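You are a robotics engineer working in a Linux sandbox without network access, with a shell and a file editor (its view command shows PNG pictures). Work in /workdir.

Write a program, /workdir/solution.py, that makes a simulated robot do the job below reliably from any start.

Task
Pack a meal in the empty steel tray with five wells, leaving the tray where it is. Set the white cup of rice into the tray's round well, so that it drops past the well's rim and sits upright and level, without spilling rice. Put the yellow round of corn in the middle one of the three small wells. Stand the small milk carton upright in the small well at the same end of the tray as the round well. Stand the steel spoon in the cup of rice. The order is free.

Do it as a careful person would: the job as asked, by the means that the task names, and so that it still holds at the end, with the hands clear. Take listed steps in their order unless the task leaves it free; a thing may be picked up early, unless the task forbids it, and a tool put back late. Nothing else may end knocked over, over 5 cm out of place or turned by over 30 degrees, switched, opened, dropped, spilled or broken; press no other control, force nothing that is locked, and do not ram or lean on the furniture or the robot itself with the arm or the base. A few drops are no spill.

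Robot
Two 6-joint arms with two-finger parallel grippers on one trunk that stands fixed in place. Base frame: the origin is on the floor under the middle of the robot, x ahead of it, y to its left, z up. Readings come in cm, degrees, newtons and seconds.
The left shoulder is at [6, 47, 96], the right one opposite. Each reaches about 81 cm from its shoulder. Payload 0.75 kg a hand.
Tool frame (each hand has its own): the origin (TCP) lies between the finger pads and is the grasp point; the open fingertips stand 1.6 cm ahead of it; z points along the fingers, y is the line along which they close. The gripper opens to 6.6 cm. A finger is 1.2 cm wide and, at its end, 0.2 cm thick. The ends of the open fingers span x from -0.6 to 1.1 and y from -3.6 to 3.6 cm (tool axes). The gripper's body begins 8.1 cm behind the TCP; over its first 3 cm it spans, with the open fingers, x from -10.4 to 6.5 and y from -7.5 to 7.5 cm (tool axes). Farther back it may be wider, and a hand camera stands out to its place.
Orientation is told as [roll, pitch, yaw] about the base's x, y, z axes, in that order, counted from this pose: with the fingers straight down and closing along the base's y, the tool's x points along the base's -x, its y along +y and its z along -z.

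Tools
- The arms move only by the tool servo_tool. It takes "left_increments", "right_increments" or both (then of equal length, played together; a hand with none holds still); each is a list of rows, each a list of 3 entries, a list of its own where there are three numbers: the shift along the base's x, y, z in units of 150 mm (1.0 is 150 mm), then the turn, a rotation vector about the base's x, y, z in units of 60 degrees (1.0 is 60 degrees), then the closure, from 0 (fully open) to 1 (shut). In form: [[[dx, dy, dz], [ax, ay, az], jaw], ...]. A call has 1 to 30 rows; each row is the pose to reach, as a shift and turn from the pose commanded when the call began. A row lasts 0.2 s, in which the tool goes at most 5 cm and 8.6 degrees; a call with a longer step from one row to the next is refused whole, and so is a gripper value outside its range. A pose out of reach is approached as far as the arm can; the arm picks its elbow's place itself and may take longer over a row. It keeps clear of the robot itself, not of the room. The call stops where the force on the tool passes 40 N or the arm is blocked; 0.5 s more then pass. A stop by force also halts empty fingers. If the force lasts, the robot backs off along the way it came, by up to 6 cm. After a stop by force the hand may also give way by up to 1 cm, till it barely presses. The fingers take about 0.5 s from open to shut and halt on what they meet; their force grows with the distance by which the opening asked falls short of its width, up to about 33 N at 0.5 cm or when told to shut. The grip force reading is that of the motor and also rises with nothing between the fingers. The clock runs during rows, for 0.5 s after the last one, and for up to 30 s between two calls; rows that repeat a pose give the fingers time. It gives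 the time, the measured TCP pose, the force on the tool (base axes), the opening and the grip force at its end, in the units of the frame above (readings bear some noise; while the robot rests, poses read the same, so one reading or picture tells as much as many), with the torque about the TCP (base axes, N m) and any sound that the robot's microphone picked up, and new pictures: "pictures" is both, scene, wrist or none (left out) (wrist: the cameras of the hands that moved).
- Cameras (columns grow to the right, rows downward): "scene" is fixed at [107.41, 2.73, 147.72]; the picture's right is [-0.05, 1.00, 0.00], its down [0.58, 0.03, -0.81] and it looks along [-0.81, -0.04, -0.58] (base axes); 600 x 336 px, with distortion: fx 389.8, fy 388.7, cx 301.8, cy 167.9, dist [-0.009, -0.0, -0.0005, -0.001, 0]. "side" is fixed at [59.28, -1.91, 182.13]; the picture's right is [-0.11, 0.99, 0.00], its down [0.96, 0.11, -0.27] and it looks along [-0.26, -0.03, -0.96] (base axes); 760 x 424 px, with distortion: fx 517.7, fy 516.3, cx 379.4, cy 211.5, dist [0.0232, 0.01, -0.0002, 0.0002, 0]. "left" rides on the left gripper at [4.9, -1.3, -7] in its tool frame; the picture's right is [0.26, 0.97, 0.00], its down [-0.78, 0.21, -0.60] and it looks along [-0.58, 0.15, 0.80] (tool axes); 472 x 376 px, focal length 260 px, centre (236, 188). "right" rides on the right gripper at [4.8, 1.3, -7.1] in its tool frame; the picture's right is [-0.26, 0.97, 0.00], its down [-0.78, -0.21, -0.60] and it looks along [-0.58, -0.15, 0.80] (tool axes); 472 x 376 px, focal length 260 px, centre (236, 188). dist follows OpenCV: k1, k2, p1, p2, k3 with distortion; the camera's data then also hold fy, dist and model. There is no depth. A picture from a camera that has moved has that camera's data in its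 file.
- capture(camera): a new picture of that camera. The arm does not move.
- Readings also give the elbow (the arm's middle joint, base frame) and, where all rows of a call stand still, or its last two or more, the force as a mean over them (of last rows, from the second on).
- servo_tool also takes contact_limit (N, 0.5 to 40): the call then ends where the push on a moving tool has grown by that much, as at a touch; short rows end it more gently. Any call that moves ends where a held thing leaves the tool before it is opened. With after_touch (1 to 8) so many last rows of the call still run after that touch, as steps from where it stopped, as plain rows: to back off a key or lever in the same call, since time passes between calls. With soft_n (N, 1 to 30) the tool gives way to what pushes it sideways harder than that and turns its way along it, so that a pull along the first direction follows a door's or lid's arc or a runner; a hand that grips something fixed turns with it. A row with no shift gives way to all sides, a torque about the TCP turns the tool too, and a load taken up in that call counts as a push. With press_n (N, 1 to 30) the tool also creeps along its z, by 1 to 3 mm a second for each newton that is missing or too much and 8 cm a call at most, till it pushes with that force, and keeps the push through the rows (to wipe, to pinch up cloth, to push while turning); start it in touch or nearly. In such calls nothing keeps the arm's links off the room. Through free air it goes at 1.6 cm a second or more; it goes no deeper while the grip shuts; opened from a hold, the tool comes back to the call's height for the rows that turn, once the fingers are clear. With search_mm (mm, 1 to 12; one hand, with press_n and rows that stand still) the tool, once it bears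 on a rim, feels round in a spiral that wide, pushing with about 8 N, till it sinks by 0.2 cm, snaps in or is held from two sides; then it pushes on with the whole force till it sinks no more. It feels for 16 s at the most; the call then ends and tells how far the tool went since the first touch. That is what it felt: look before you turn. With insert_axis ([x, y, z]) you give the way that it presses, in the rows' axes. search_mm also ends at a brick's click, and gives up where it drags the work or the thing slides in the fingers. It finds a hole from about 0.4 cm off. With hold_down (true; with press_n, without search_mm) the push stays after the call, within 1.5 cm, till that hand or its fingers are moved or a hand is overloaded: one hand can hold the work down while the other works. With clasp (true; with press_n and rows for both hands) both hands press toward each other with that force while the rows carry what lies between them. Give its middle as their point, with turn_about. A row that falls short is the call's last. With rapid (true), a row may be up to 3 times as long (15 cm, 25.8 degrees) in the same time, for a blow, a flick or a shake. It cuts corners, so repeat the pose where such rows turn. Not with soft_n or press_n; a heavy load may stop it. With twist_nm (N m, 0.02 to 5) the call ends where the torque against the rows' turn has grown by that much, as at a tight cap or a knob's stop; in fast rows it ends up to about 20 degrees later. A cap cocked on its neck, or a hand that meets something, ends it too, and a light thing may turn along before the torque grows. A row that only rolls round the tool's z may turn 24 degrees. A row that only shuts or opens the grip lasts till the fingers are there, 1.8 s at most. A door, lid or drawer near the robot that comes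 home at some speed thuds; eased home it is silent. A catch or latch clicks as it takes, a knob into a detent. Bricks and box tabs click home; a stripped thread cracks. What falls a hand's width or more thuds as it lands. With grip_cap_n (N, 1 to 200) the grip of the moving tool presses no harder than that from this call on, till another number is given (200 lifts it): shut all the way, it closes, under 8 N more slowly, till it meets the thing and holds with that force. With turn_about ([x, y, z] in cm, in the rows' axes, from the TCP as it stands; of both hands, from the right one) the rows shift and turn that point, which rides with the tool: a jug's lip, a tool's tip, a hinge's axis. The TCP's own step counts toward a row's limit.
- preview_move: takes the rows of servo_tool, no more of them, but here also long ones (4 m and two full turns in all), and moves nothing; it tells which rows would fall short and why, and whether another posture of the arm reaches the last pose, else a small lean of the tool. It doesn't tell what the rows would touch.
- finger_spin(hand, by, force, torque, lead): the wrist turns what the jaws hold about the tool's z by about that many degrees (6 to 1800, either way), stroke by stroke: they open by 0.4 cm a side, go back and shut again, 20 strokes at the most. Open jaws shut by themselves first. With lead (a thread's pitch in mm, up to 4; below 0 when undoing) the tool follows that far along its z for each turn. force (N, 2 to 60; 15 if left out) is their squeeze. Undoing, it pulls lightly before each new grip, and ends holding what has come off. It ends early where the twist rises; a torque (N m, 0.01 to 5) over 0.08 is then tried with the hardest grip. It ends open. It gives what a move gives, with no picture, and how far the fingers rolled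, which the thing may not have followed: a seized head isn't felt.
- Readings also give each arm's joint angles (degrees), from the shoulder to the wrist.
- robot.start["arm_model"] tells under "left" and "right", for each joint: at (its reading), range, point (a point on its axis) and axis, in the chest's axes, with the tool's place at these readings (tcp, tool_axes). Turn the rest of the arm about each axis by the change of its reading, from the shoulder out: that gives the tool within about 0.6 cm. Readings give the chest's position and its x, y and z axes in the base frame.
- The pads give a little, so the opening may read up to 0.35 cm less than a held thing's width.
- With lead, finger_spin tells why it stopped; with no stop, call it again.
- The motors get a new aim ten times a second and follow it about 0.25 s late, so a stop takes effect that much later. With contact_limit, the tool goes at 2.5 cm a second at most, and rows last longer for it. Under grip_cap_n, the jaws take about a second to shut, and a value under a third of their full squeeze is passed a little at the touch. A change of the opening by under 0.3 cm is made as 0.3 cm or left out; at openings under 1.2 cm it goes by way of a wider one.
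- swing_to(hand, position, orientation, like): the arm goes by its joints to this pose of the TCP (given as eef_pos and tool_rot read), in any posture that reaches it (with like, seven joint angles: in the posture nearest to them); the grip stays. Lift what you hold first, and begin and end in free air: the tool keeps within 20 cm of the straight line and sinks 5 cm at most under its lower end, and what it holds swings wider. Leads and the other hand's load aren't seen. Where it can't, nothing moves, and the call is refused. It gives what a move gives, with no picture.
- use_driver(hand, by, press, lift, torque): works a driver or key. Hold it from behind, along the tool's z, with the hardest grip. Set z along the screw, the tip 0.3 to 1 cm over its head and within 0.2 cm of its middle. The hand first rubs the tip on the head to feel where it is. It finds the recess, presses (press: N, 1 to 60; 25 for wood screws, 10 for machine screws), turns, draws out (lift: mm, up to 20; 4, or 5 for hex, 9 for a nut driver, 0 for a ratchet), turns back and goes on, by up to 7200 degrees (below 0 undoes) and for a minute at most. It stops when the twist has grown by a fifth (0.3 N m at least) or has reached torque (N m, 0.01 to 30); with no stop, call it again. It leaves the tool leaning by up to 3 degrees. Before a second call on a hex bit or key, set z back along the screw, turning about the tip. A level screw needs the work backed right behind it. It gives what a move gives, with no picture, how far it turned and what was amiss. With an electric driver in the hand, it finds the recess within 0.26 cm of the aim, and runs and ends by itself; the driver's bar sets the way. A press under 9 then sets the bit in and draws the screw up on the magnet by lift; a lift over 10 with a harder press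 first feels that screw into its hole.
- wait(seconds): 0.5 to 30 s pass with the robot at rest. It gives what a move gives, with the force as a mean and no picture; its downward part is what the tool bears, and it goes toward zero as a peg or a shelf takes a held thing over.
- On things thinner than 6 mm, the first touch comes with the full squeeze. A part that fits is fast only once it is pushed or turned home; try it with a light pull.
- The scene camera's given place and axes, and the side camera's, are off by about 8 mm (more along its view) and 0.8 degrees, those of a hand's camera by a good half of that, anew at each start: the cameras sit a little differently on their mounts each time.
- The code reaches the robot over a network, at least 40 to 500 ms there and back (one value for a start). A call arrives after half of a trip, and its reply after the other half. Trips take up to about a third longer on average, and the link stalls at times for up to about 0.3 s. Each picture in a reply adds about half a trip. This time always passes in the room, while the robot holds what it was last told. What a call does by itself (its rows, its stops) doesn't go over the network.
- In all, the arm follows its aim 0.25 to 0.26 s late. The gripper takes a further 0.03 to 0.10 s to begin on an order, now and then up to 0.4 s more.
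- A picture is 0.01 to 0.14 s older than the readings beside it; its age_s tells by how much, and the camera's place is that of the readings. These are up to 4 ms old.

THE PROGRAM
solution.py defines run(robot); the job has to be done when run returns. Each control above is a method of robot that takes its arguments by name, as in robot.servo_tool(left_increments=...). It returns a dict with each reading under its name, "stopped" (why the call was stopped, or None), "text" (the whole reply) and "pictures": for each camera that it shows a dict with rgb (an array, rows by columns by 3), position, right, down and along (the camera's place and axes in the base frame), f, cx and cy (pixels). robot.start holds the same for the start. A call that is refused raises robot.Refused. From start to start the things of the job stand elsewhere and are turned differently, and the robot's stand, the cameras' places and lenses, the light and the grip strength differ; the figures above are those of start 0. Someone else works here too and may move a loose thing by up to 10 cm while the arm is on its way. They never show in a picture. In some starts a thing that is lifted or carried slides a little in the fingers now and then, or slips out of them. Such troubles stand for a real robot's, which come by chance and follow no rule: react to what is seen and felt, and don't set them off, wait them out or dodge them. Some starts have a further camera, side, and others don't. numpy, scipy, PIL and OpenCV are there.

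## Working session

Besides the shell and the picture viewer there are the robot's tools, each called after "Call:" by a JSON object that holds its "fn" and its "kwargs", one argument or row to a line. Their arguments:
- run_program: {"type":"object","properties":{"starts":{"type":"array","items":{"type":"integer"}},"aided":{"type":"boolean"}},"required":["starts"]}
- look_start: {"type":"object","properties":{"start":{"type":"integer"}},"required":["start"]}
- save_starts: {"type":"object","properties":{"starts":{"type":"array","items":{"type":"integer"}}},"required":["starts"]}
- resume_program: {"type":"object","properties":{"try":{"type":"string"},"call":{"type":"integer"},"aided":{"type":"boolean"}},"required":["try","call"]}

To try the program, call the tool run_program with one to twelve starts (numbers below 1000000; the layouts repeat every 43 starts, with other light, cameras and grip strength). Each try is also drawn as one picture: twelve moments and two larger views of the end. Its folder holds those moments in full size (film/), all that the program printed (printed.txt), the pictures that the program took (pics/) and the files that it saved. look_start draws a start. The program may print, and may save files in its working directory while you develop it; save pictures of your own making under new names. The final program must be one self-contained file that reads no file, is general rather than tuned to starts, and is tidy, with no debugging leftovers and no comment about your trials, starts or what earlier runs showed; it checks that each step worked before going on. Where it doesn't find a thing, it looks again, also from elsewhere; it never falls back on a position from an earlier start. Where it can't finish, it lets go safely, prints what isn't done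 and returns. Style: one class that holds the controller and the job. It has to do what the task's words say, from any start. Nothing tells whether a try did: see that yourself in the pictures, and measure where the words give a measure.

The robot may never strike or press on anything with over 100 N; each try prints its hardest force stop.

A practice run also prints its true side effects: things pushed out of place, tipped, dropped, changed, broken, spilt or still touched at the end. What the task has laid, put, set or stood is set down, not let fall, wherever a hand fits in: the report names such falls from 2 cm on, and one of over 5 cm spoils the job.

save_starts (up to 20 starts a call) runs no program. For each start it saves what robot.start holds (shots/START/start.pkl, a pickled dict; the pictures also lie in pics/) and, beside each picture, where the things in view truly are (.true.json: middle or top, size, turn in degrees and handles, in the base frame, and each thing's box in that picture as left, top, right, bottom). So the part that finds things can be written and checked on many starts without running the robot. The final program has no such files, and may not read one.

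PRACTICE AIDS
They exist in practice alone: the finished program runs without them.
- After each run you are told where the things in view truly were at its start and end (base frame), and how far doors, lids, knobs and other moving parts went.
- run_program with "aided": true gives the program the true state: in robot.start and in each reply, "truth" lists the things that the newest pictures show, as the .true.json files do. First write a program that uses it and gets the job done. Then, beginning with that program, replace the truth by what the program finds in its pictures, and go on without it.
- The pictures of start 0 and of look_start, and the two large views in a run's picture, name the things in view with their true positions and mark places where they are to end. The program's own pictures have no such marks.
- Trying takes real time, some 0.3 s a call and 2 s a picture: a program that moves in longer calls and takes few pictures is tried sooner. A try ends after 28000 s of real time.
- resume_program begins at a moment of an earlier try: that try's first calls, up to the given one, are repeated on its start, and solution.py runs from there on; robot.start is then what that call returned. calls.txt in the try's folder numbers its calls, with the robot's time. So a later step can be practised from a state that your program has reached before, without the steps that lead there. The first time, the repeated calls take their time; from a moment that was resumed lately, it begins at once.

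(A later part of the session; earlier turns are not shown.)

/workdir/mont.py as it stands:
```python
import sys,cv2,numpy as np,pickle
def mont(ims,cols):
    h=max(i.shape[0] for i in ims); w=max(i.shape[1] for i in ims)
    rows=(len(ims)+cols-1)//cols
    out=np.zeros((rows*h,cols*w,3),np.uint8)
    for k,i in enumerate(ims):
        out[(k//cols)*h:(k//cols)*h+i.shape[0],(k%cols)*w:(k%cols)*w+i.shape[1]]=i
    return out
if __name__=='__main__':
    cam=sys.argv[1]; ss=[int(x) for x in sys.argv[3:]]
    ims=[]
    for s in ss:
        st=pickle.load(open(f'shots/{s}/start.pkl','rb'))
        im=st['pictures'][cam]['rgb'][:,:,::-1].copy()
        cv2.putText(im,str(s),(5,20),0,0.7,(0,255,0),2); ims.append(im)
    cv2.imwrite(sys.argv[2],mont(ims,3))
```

View /workdir/v/a.png

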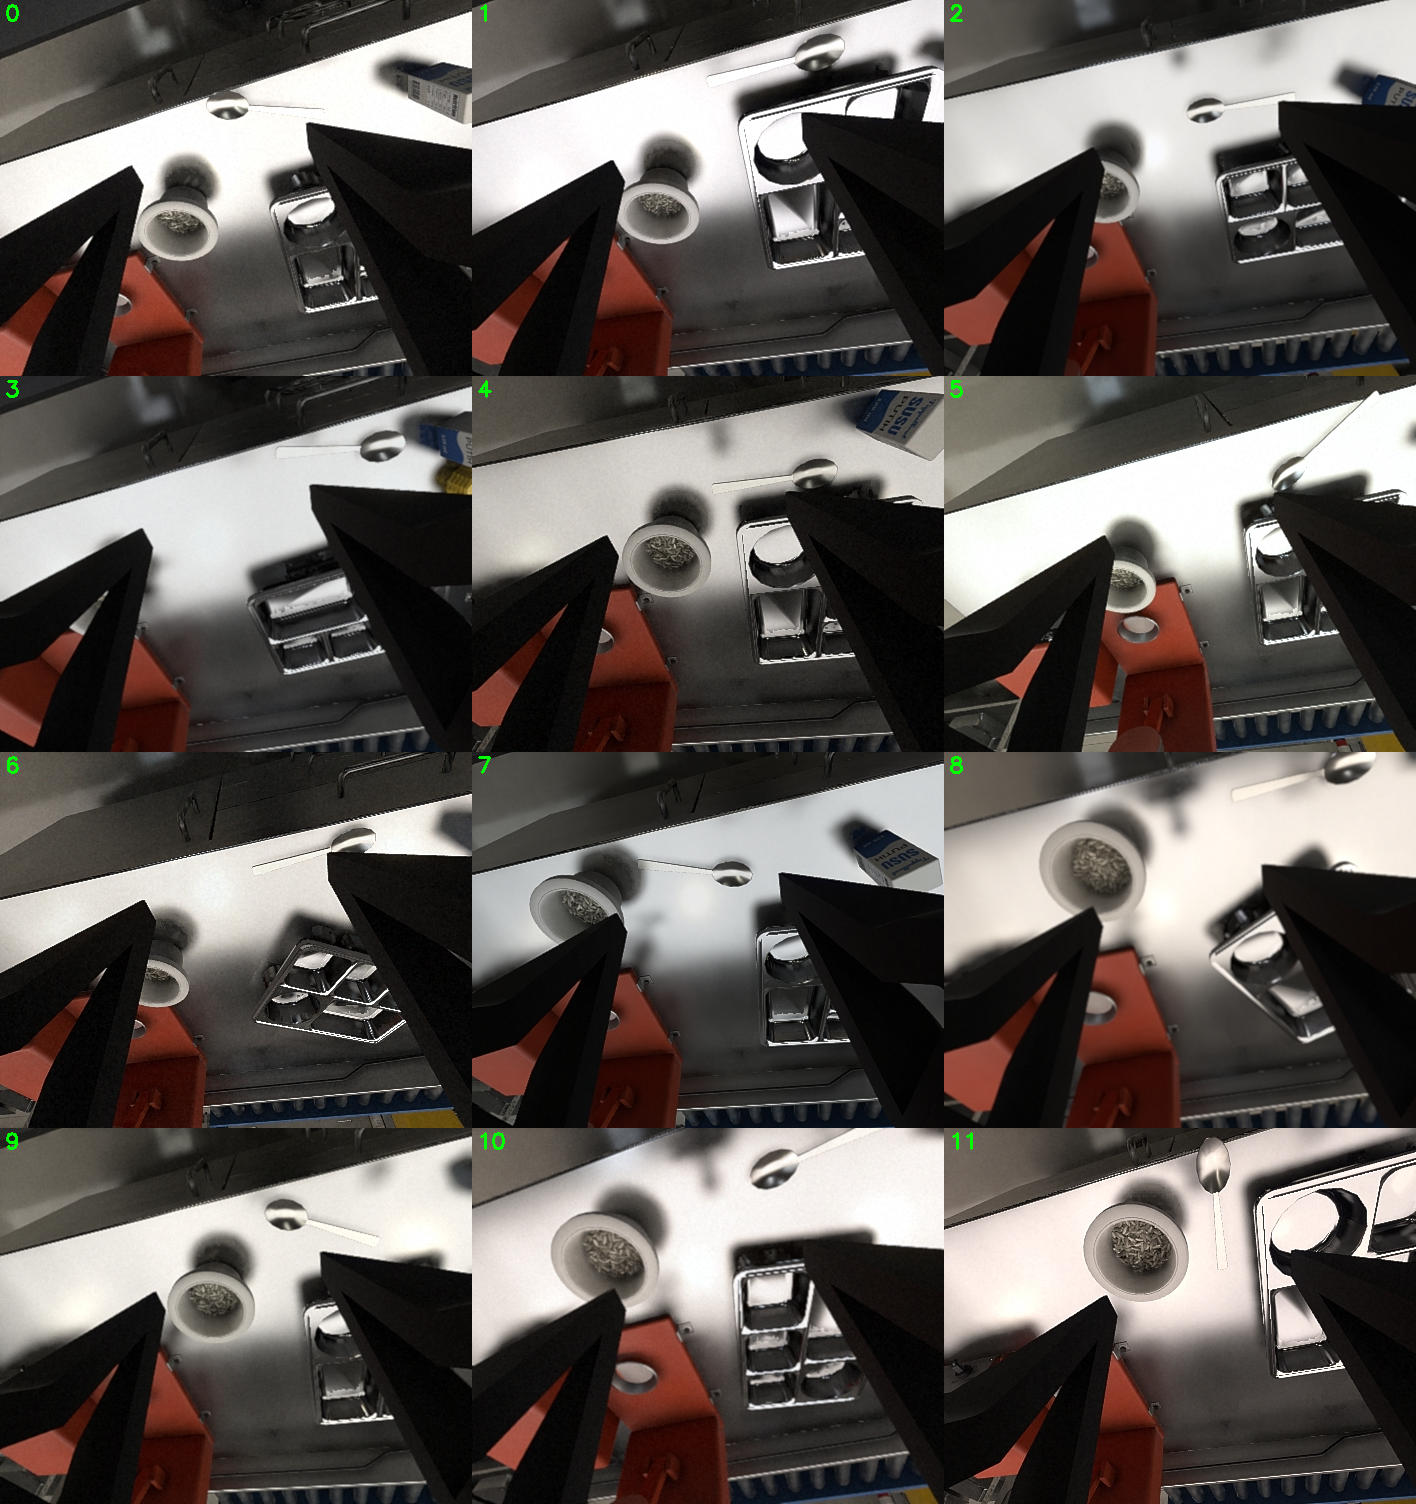

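View /workdir/v/c.png

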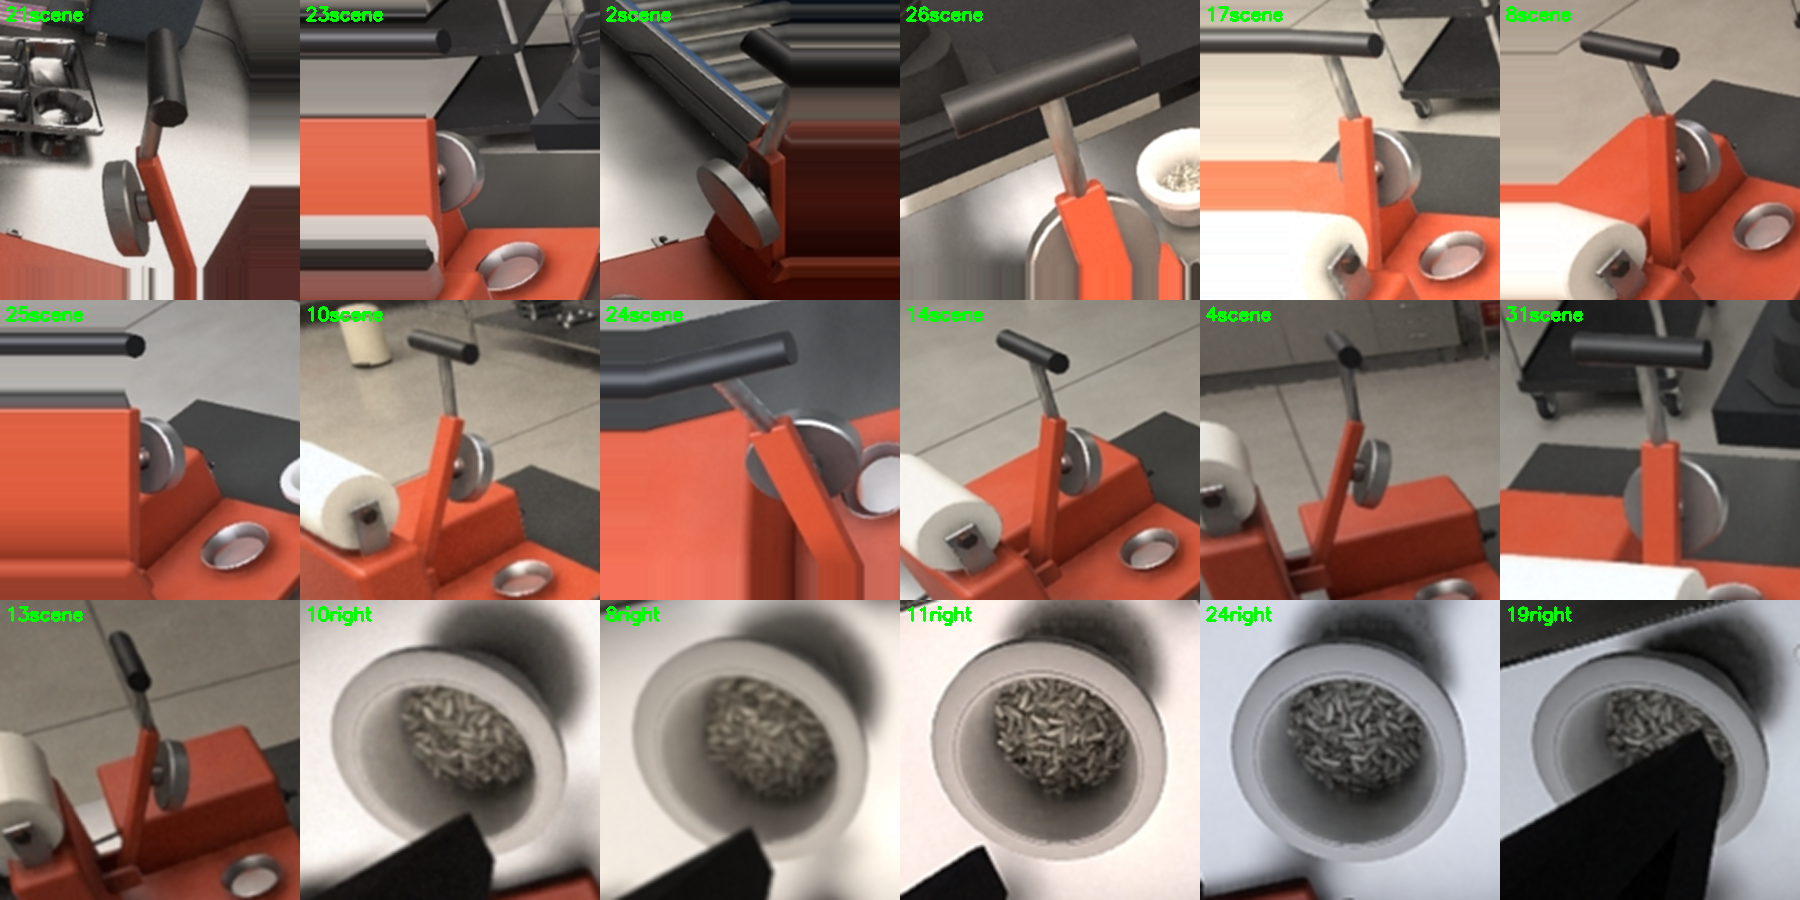

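View /workdir/v/d.png

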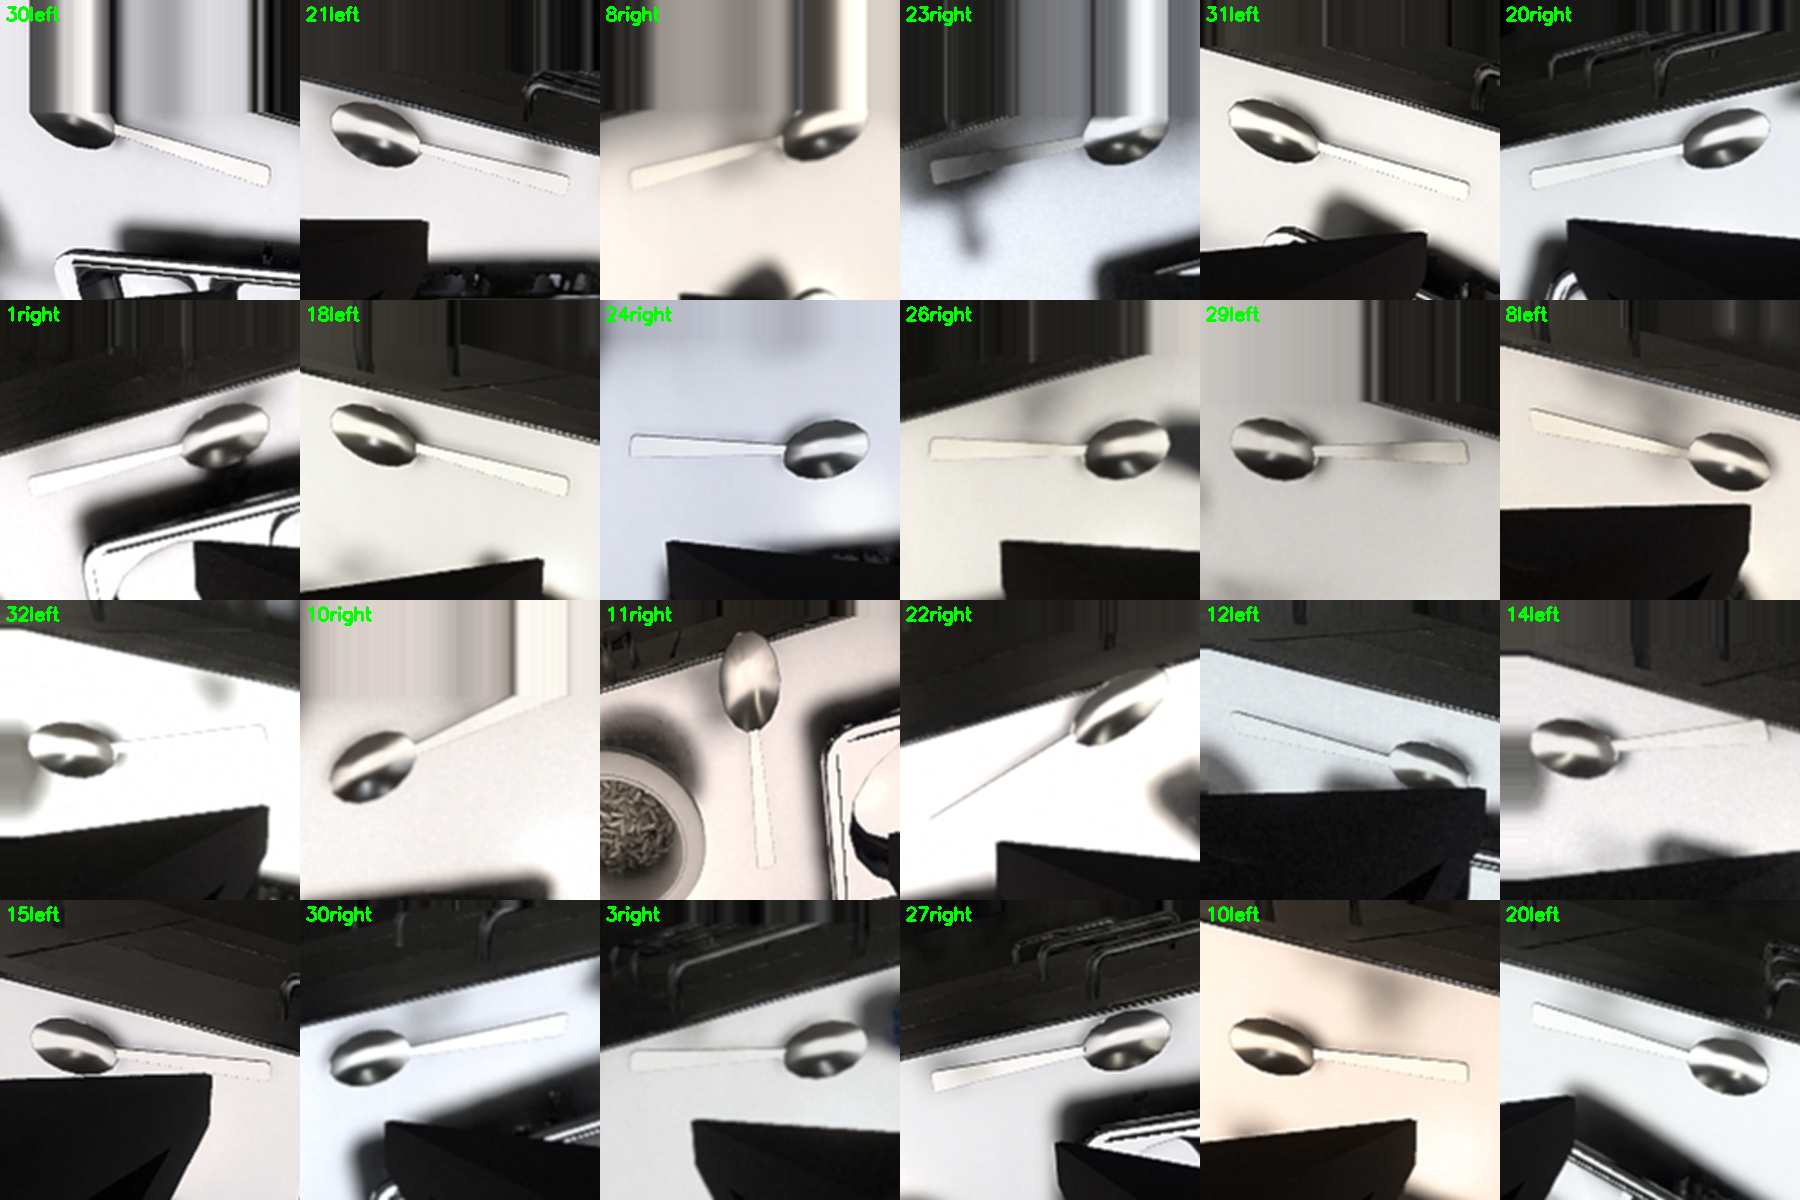

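```bash
cd /workdir; cat > lib.py <<'E'
"""Development helpers (kinematics + motion) for experiments."""
import numpy as np, pickle
from scipy.spatial.transform import Rotation as Rot
R0=np.diag([-1.,1,-1])
def rv(v): return Rot.from_rotvec(np.asarray(v,float)).as_matrix()
def logm(R): return Rot.from_matrix(R).as_rotvec()
def rpy2R(r): return Rot.from_euler('xyz',r,degrees=True).as_matrix()@R0
def R2rpy(R): return Rot.from_matrix(R@R0).as_euler('xyz',degrees=True)
def Rz(a): return rv([0,0,np.radians(a)])
def Ry(a): return rv([0,np.radians(a),0])
def Rx(a): return rv([np.radians(a),0,0])
def tool(az,tilt,roll=0): 
    """fingers lean by tilt toward azimuth az; roll about the tool z"""
    return Rz(az)@Ry(-tilt)@R0@Rz(roll)
SH={'left':np.array([6,47,96.]),'right':np.array([6,-47,96.])}
def azim(h,p): return np.degrees(np.arctan2(p[1]-SH[h][1],p[0]-SH[h][0]))
class Dev:
    def __init__(s,robot):
        s.r=robot; s.last=robot.start; s.log=[]; s.jaw={'left':0,'right':0}
        s.cmd={h:s.pose(h) for h in SH}; s.truth={}
        s.note(robot.start,'start')
    def note(s,rep,tag=''):
        s.last=rep
        for t in rep.get('truth') or []: s.truth[t['name']]=t
        d=dict(rep); d['tag']=tag; d['cmd']={h:(c[0].copy(),c[1].copy()) for h,c in s.cmd.items()}; s.log.append(d)
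        return rep
    def pose(s,h): return np.array(s.last[h+'_eef_pos'],float),rpy2R(s.last[h+'_tool_rot'])
    def save(s): pickle.dump(s.log,open('log.pkl','wb'))
    def go(s,h,p,R=None,jaw=None,step=3.5,astep=6.5,hold=1,tag='',**kw):
        p0,Rc=s.cmd[h]; p=np.asarray(p,float); R=Rc if R is None else R
        d=p-p0; w=np.degrees(logm(R@Rc.T))
        if jaw is not None: s.jaw[h]=jaw
        n=int(max(1,np.ceil(np.linalg.norm(d)/step),np.ceil(np.linalg.norm(w)/astep)))
        if n>28:
            s.go(h,p0+d/2,rv(np.radians(w/2))@Rc,step=step,astep=astep,hold=0); return s.go(h,p,R,step=step,astep=astep,hold=hold,tag=tag,**kw)
        rows=[[list(d*k/n/15),list(w*k/n/60),s.jaw[h]] for k in list(range(1,n+1))+[n]*hold]
        rep=s.r.servo_tool(**{h+'_increments':rows},**kw)
        s.cmd[h]=(p,R); s.note(rep,tag)
        pm,Rm=s.pose(h)
        print(tag,h,'t',rep['t'],'cmd',np.round(p,2),'err',np.round(pm-p,2),np.round(np.degrees(logm(Rm@R.T)),1),'F',rep[h+'_force'],'w',rep[h+'_grip_width'],rep[h+'_grasp_force'],'q',rep[h+'_joint angles'],rep['stopped'] or '')
        if rep['stopped']: print(rep['text'])
        return rep
    def cap(s,c,tag=''): return s.note(s.r.capture(camera=c),tag)
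    def thing(s,key):
        t=[t for n,t in s.truth.items() if key in n][0]
        return np.array(t.get('centre',t.get('top')),float),t.get('yaw')
E
cat > solution.py <<'E'
import sys; sys.path.insert(0,'/workdir')
from lib import *
def run(robot):
    d=Dev(robot)
    tray,_=d.thing('steel meal tray')
    print(d.truth.keys())
    for h,o,park in (('right','left',[25,35,118]),('left','right',[25,-35,118])):
        d.go(o,park,tool(azim(o,park),0),tag='park')
        sg=1 if h=='left' else -1
        for (dx,dy,z,tilt,roll) in [(-12,8,118,10,0),(-8,8,108,20,0),(-5,4,102,35,0),(-5,4,102,35,60),(-5,4,102,35,-60),(-10,8,104,55,0),(-18,12,104,0,0),(-20,2,112,15,30)]:
            p=np.array([tray[0]+dx,tray[1]+sg*dy,z])
            d.go(h,p,tool(azim(h,p),tilt,roll),tag='look',pictures='wrist')
        d.cap('side'); d.cap('scene')
        for j in (0.3,0.6,1.0,0):
            d.go(h,p,jaw=j,hold=3,pictures='wrist',tag='jaw')
    print(d.last['text'])
    d.save()
E
```

```text
(no output)
```

Call:
{"fn": "run_program", "kwargs": {
  "starts": [0],
  "aided": true
}}

```text
start 0: the program ran to its end; ended at 61 s after 30 calls; force stops 0; side effects: none; picture: runs/003_start0/film.png
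truly, at the start (base frame, cm): rice measuring cup middle [43.6, -23.5, 88.5], turned -164.0 degrees; left meal tray round well top [50.5, -4.6, 85.3], turned -90.0 degrees; corn round middle [56.6, 24.4, 86.8], turned 75.0 degrees; left meal tray middle small well top [59.1, 5.4, 85.3], turned -90.0 degrees; small plain milk carton middle [35.4, 11.8, 89.7], turned 94.0 degrees; left meal tray corner well top [49.8, 5.4, 85.3], turned -90.0 degrees; tasting spoon middle [32.8, -7.6, 85.2], turned -113.0 degrees; counter cloth middle [39.4, 31.8, 85.1], its own corners [[49.5, 25.9, 85.1], [49.4, 26.1, 85.3], [29.4, 26.4, 85.2], [29.5, 26.1, 85.1]], 52% lying open; steel meal tray middle [59.1, 0.0, 87.3], turned -90.0 degrees
truly, at the end (base frame, cm): rice measuring cup middle [43.6, -23.5, 88.5], turned -164.0 degrees; left meal tray round well top [50.5, -4.6, 85.3], turned -90.0 degrees; corn round middle [56.6, 24.4, 86.8], turned 75.0 degrees; left meal tray middle small well top [59.1, 5.4, 85.3], turned -90.0 degrees; small plain milk carton middle [35.4, 11.8, 89.7], turned 94.0 degrees; left meal tray corner well top [49.8, 5.4, 85.3], turned -90.0 degrees; tasting spoon middle [32.8, -7.6, 85.2], turned -113.0 degrees; counter cloth middle [39.4, 31.8, 85.1], its own corners [[49.5, 25.9, 85.1], [49.4, 26.1, 85.3], [29.4, 26.4, 85.2], [29.5, 26.1, 85.1]], 52% lying open; steel meal tray middle [59.1, 0.0, 87.3], turned -90.0 degrees; label printer start button middle [58.3, 40.0, 93.2], slid to -0.0 (shut 0.0, open 0.5)
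truly, parts that move: label printer start button slides from 0 (shut) to 5 (open) mm: -0 at the start, -0 to -0 on the way, -0 at the end; packing counter third column first drawer slides from 0 (shut) to 432 (open) mm: 0 at the start, 0 to 0 on the way, 0 at the end; cup sealer lever turns from 0 (shut) to 63 (open) degrees: -0 at the start, -0 to -0 on the way, -0 at the end
ft t 36.6 cmd [ 51.1   8.  108. ] err [-6.83  8.41 -1.4 ] [1.8 5.  2.9] F [15.9, -13.8, 7.9] w 6.6 0.0 q [38.0, 15.9, 0.0, 69.0, 1.6, 80.1, 0.3] 
look left t 38.1 cmd [ 54.1   4.  102. ] err [-6.81  8.69 -0.41] [0.6 4.7 2.9] F [8.7, -6.1, 5.4] w 6.6 0.0 q [38.9, 15.5, 0.0, 83.4, 2.9, 50.1, -0.5] 
look left t 41.0 cmd [ 54.1   4.  102. ] err [-6.93  8.63 -1.01] [1.9 3.3 4.1] F [11.4, -9.4, 3.1] w 6.6 0.1 q [40.1, 15.4, 0.0, 84.6, -1.0, 48.7, -56.9] 
look left t 45.7 cmd [ 54.1   4.  102. ] err [-7.    8.47 -1.26] [-0.7  4.8  1.1] F [12.4, -10.5, 2.6] w 6.6 0.1 q [38.4, 15.4, 0.0, 85.6, 5.8, 47.4, 56.2] 
look left t 48.5 cmd [ 49.1   8.  104. ] err [-7.    8.33 -0.86] [0.5 5.5 1.7] F [11.1, -10.7, 1.9] w 6.6 0.1 q [39.1, -3.9, 0.0, 114.4, 9.2, 19.3, -7.0] 
look left t 51.2 cmd [ 41.1  12.  104. ] err [-7.09  8.91  0.07] [1.5 2.5 3.6] F [-11.2, 10.2, -7.2] w 6.6 0.0 q [42.6, 6.5, 0.0, 85.6, 0.7, 90.8, 1.3] 
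look left t 53.5 cmd [ 39.1   2.  112. ] err [-7.13  8.86  0.07] [2.4 2.2 4. ] F [-9.8, 14.4, -11.8] w 6.6 0.1 q [54.6, 10.6, 0.0, 65.5, -0.8, 92.2, -25.1] 
jaw left t 55.5 cmd [ 39.1   2.  112. ] err [-7.13  8.84  0.07] [2.6 2.3 3.8] F [-8.2, 13.0, -10.9] w 4.59 0.0 q [54.6, 10.7, 0.0, 65.3, -0.8, 92.5, -25.4] 
jaw left t 57.2 cmd [ 39.1   2.  112. ] err [-7.12  8.81  0.08] [2.5 2.1 3.8] F [-2.8, 3.0, -1.1] w 2.6 0.0 q [54.7, 10.7, 0.0, 65.3, -0.8, 92.4, -25.4] 
jaw left t 58.9 cmd [ 39.1   2.  112. ] err [-7.06  8.78  0.06] [2.5 2.1 3.8] F [-2.5, 4.1, -1.7] w 0.0 26.1 q [54.7, 10.7, 0.0, 65.2, -0.8, 92.4, -25.4] 
jaw left t 60.8 cmd [ 39.1   2.  112. ] err [-7.06  8.78  0.06] [2.5 2.1 3.8] F [-2.5, 3.7, -1.2] w 6.6 0.0 q [54.7, 10.8, 0.0, 65.2, -0.8, 92.4, -25.4] 
t: 60.8
left_eef_pos: [32.04, 10.78, 112.06]
left_tool_rot: [5.8, -10.2, -80.4]
left_force: [-2.5, 3.7, -1.2]
left_mean force: [-3.51, 5.41, -2.28]
left_ft_torque: [0.29, 0.1, 0.01]
left_grip_width: 6.6
left_grasp_force: 0.0
left_joint angles: [54.7, 10.8, 0.0, 65.2, -0.8, 92.4, -25.4]
left_elbow: [12.61, 37.69, 124.4]
right_eef_pos: [15.0, -36.55, 114.87]
right_tool_rot: [-2.1, 4.5, 11.2]
right_force: [2.4, 1.7, 1.3]
right_mean force: [2.39, 2.38, 0.97]
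right_ft_torque: [0.0, -0.03, 0.05]
right_grip_width: 6.6
right_grasp_force: 0.1
right_joint angles: [47.8, -35.2, 0.0, 104.0, 1.1, 116.1, 36.9]
right_elbow: [-2.39, -56.2, 123.9]
left joints allow a turn about the tool's z of: [150.0, -200.0]
chest position: [-0.01, -0.01, 96.01]
chest axes: [[1.0, 0.0, 0.0], [0.0, 1.0, 0.0], [0.0, 0.0, 1.0]]
```

```bash
cd /workdir; ls runs/003_start0 runs/003_start0/pics | head -70; head -c 5000 runs/003_start0/printed.txt; head -5 runs/003_start0/calls.txt
```

```text
runs/003_start0:
calls.txt
film
film.png
log.pkl
pics
printed.txt
solution.py

runs/003_start0/pics:
000_left.json
000_left.png
000_right.json
000_right.png
000_scene.json
000_scene.png
000_side.json
000_side.png
002_right.json
002_right.png
003_right.json
003_right.png
005_right.json
005_right.png
006_right.json
006_right.png
007_right.json
007_right.png
009_right.json
009_right.png
010_right.json
010_right.png
012_right.json
012_right.png
013_side.json
013_side.png
014_scene.json
014_scene.png
015_right.json
015_right.png
016_right.json
016_right.png
017_right.json
017_right.png
019_right.json
019_right.png
021_left.json
021_left.png
023_left.json
023_left.png
024_left.json
024_left.png
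025_left.json
025_left.png
027_left.json
027_left.png
028_left.json
028_left.png
030_left.json
030_left.png
031_left.json
031_left.png
032_side.json
032_side.png
034_scene.json
034_scene.png
035_left.json
035_left.png
036_left.json
036_left.png
dict_keys(['rice measuring cup', 'left meal tray round well', 'corn round', 'left meal tray middle small well', 'small plain milk carton', 'left meal tray corner well', 'tasting spoon', 'counter cloth', 'steel meal tray'])
park left t 2.2 cmd [ 25.  35. 118.] err [ 0.33 -0.4   0.38] [-0.4  0.8  0.1] F [7.3, -5.3, 9.1] w 6.6 0.0 q [31.9, -19.4, 0.0, 85.7, 0.9, 114.3, 0.0] 
look right t 3.8 cmd [ 47.1  -8.  118. ] err [-9.96 -1.82 -3.2 ] [ -1.1   4.9 -21.1] F [-5.3, -5.8, -2.8] w 6.6 0.1 q [50.5, 37.8, 0.0, 13.9, -1.2, 122.9, 27.5] 
look right t 5.7 cmd [ 51.1  -8.  108. ] err [-9.82 -1.44 -5.07] [ -0.6   8.7 -20.3] F [15.2, 18.1, 5.0] w 6.6 0.1 q [47.7, 22.9, 0.0, 65.0, -2.3, 79.5, 28.0] 
look right t 7.2 cmd [ 54.1  -4.  102. ] err [-10.02  -2.06  -3.86] [  4.2  11.4 -18.3] F [6.7, 7.4, 3.3] w 6.6 0.0 q [48.4, 22.3, 0.0, 79.1, -5.0, 49.9, 30.1] 
look right t 10.1 cmd [ 54.1  -4.  102. ] err [-10.17  -1.87  -5.02] [  6.4  13.2 -15.6] F [11.8, 15.2, 1.5] w 6.6 0.1 q [47.1, 22.2, 0.0, 81.8, 0.7, 45.9, 84.6] 
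look right t 14.8 cmd [ 54.1  -4.  102. ] err [-10.    -1.96  -4.6 ] [  4.1   7.8 -20.4] F [6.4, 8.1, 0.5] w 6.6 0.0 q [50.2, 22.1, 0.0, 81.5, -11.7, 46.7, -23.1] 
look right t 17.7 cmd [ 49.1  -8.  104. ] err [-9.99 -1.76 -4.79] [  7.7  15.6 -13.5] F [12.0, 11.5, -0.9] w 6.6 0.1 q [51.3, 4.0, 0.0, 111.8, -25.1, 17.8, 51.2] 
look right t 20.4 cmd [ 41.1 -12.  104. ] err [-10.08  -2.1   -3.26] [ -4.3   2.2 -21.3] F [-9.8, -12.7, -5.6] w 6.6 0.0 q [52.7, 14.3, 0.0, 81.4, 0.0, 89.2, 29.1] 
look right t 22.1 cmd [ 39.1  -2.  112. ] err [-10.02  -1.69  -3.29] [ -0.2   7.9 -20. ] F [-9.1, -18.4, -9.8] w 6.6 0.0 q [61.8, 20.5, 0.0, 57.4, 0.3, 91.6, 58.9] 
jaw right t 24.1 cmd [ 39.1  -2.  112. ] err [-10.04  -1.66  -3.29] [ -0.3   7.9 -20.1] F [-7.0, -14.6, -7.3] w 4.59 0.1 q [61.9, 20.6, 0.0, 57.1, 0.2, 91.8, 59.1] 
jaw right t 25.8 cmd [ 39.1  -2.  112. ] err [-10.01  -1.66  -3.3 ] [ -0.3   7.7 -20.1] F [-6.7, -13.6, -6.5] w 2.6 0.0 q [62.0, 20.7, 0.0, 57.1, 0.0, 91.8, 59.1] 
jaw right t 27.5 cmd [ 39.1  -2.  112. ] err [-10.12  -1.59  -3.31] [ -0.2   8.  -20. ] F [-4.2, -6.5, -2.3] w 0.0 25.9 q [62.0, 20.7, 0.0, 57.1, 0.4, 91.8, 59.1] 
jaw right t 29.4 cmd [ 39.1  -2.  112. ] err [-10.07  -1.61  -3.31] [ -0.3   7.9 -20. ] F [-5.8, -10.9, -6.3] w 6.6 0.1 q [62.0, 20.7, 0.0, 57.0, 0.2, 91.8, 59.1] 
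park right t 32.5 cmd [ 25. -35. 118.] err [-9.8  -1.31 -3.06] [ -3.5   3.4 -21. ] F [4.6, 8.0, 7.1] w 6.6 0.1 q [47.8, -34.8, 0.0, 103.7, 1.2, 115.9, 36.9] 
look left t 34.8 cmd [ 47.1   8.  118. ] err [-6.61  8.65  0.13] [1.3 3.1 3.7] F [-10.8, 9.6, -10.3] w 6.6 0.0 q [41.0, 31.7, 0.0, 17.6, 1.1, 123.9, 1.9] 
look left t 36.6 cmd [ 51.1   8.  108. ] err [-6.83  8.41 -1.4 ] [1.8 5.  2.9] F [15.9, -13.8, 7.9] w 6.6 0.0 q [38.0, 15.9, 0.0, 69.0, 1.6, 80.1, 0.3] 
look left t 38.1 cmd [ 54.1   4.  102. ] err [-6.81  8.69 -0.41] [0.6 4.7 2.9] F [8.7, -6.1, 5.4] w 6.6 0.0 q [38.9, 15.5, 0.0, 83.4, 2.9, 50.1, -0.5] 
look left t 41.0 cmd [ 54.1   4.  102. ] err [-6.93  8.63 -1.01] [1.9 3.3 4.1] F [11.4, -9.4, 3.1] w 6.6 0.1 q [40.1, 15.4, 0.0, 84.6, -1.0, 48.7, -56.9] 
look left t 45.7 cmd [ 54.1   4.  102. ] err [-7.    8.47 -1.26] [-0.7  4.8  1.1] F [12.4, -10.5, 2.6] w 6.6 0.1 q [38.4, 15.4, 0.0, 85.6, 5.8, 47.4, 56.2] 
look left t 48.5 cmd [ 49.1   8.  104. ] err [-7.    8.33 -0.86] [0.5 5.5 1.7] F [11.1, -10.7, 1.9] w 6.6 0.1 q [39.1, -3.9, 0.0, 114.4, 9.2, 19.3, -7.0] 
look left t 51.2 cmd [ 41.1  12.  104. ] err [-7.09  8.91  0.07] [1.5 2.5 3.6] F [-11.2, 10.2, -7.2] w 6.6 0.0 q [42.6, 6.5, 0.0, 85.6, 0.7, 90.8, 1.3] 
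look left t 53.5 cmd [ 39.1   2.  112. ] err [-7.13  8.86  0.07] [2.4 2.2 4. ] F [-9.8, 14.4, -11.8] w 6.6 0.1 q [54.6, 10.6, 0.0, 65.5, -0.8, 92.2, -25.1] 
jaw left t 55.5 cmd [ 39.1   2.  112. ] err [-7.13  8.84  0.07] [2.6 2.3 3.8] F [-8.2, 13.0, -10.9] w 4.59 0.0 q [54.6, 10.7, 0.0, 65.3, -0.8, 92.5, -25.4] 
jaw left t 57.2 cmd [ 39.1   2.  112. ] err [-7.12  8.81  0.08] [2.5 2.1 3.8] F [-2.8, 3.0, -1.1] w 2.6 0.0 q [54.7, 10.7, 0.0, 65.3, -0.8, 92.4, -25.4] 
jaw left t 58.9 cmd [ 39.1   2.  112. ] err [-7.06  8.78  0.06] [2.5 2.1 3.8] F [-2.5, 4.1, -1.7] w 0.0 26.1 q [54.7, 10.7, 0.0, 65.2, -0.8, 92.4, -25.4] 
jaw left t 60.8 cmd [ 39.1   2.  112. ] err [-7.06  8.78  0.06] [2.5 2.1 3.8] F [-2.5, 3.7, -1.2] w 6.6 0.0 q [54.7, 10.8, 0.0, 65.2, -0.8, 92.4, -25.4] 
t: 60.8
left_eef_pos: [32.04, 10.78, 112.06]
left_tool_rot: [5.8, -10.2, -80.4]
left_force: [-2.5, 3.7, -1.2]
left_mean force: [-3.51, 5.41, -2.28]
left_ft_torque: [0.29, 0.1, 0.01]
left_grip_width: 6.6
left_grasp_force: 0.0
left_joint angles: [54.7, 10.8, 0.0, 65.2, -0.8, 92.4, -25.4]
left_elbow: [12.61, 37.69, 124.4]
right_eef_pos: [15.0, -36.55, 114.87]
right_tool_rot: [-2.1, 4.5, 11.2]
right_force: [2.4, 1.7, 1.3]
right_mean force: [2.39, 2.38, 0.97]
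right_ft_torque: [0.0, -0.03, 0.05]
right_grip_width: 6.6
right_grasp_force: 0.1
right_joint angles: [47.8, -35.2, 0.0, 104.0, 1.1, 116.1, 36.9]
right_elbow: [-2.39, -56.2, 123.9]
left joints1 2.2 s servo_tool
2 3.8 s servo_tool
3 5.7 s servo_tool
4 7.2 s servo_tool
5 10.1 s servo_tool
```

View /workdir/runs/003_start0/film.png

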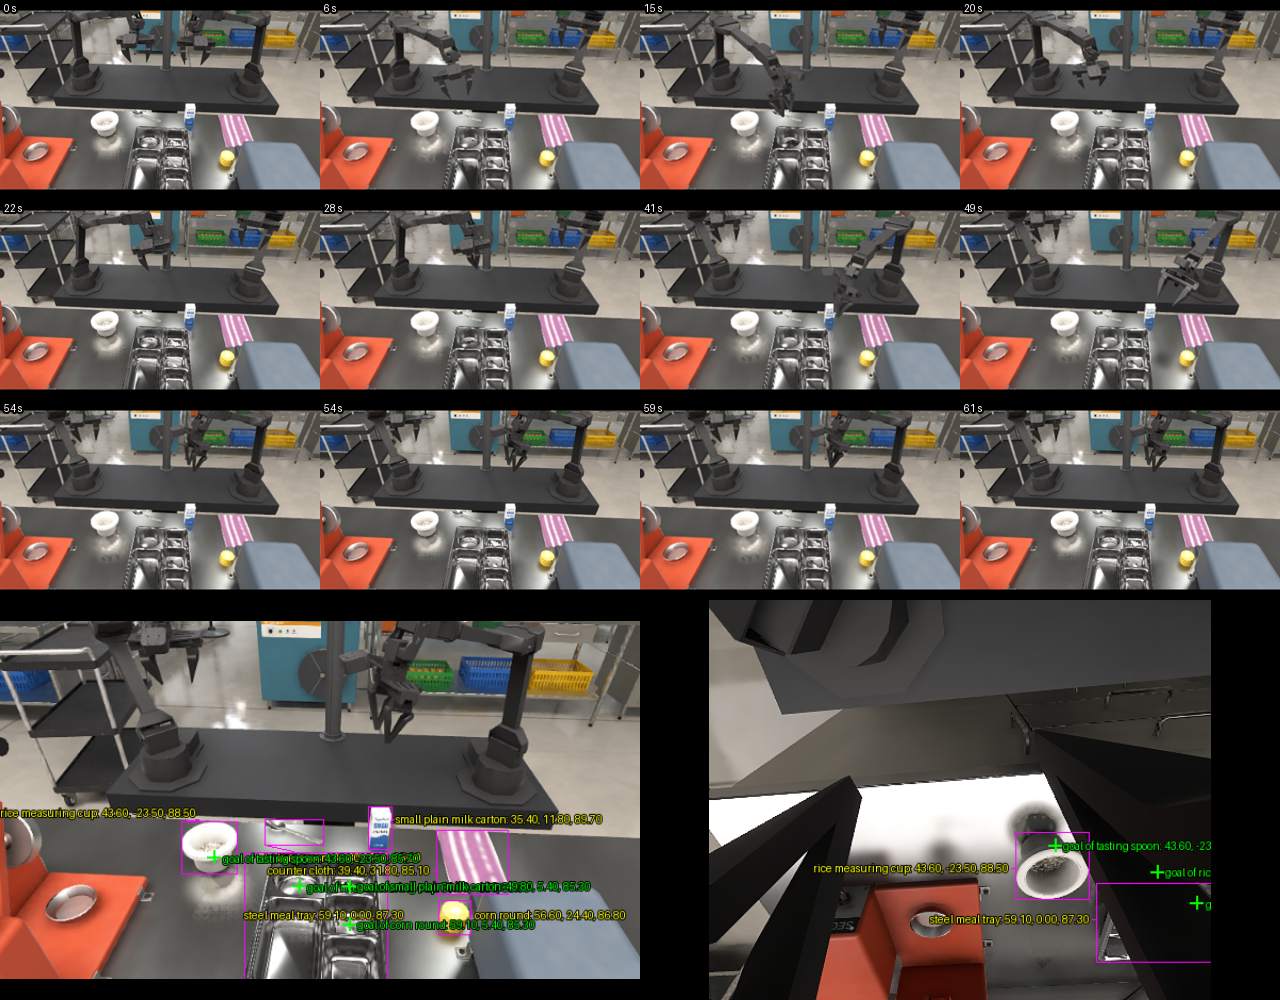

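```bash
cd /workdir; cat > m2.py <<'E'
import sys,cv2,glob,os
from mont import mont
out=sys.argv[1]; cols=int(sys.argv[2]); sc=float(sys.argv[3]); ims=[]
for f in sys.argv[4:]:
    im=cv2.imread(f)
    if sc!=1: im=cv2.resize(im,None,fx=sc,fy=sc,interpolation=cv2.INTER_CUBIC if sc>1 else cv2.INTER_AREA)
    cv2.putText(im,os.path.basename(f)[:-4],(5,15),0,0.5,(0,255,0),1); ims.append(im)
cv2.imwrite(out,mont(ims,cols))
E
P=runs/003_start0/pics; python3 m2.py v/a.png 4 1 $P/00[2-9]_right.png $P/01*_right.png; cat > sil.py <<'E'
import cv2,numpy as np
a=cv2.imread('runs/003_start0/film/'+sorted(__import__('os').listdir('runs/003_start0/film'))[0]); print(a.shape)
E
ls runs/003_start0/film; python3 sil.py
```

```text
00_0s.png
01_6s.png
02_15s.png
03_20s.png
04_22s.png
05_28s.png
06_41s.png
07_49s.png
08_54s.png
09_54s.png
10_59s.png
11_61s.png
(400, 640, 3)
```

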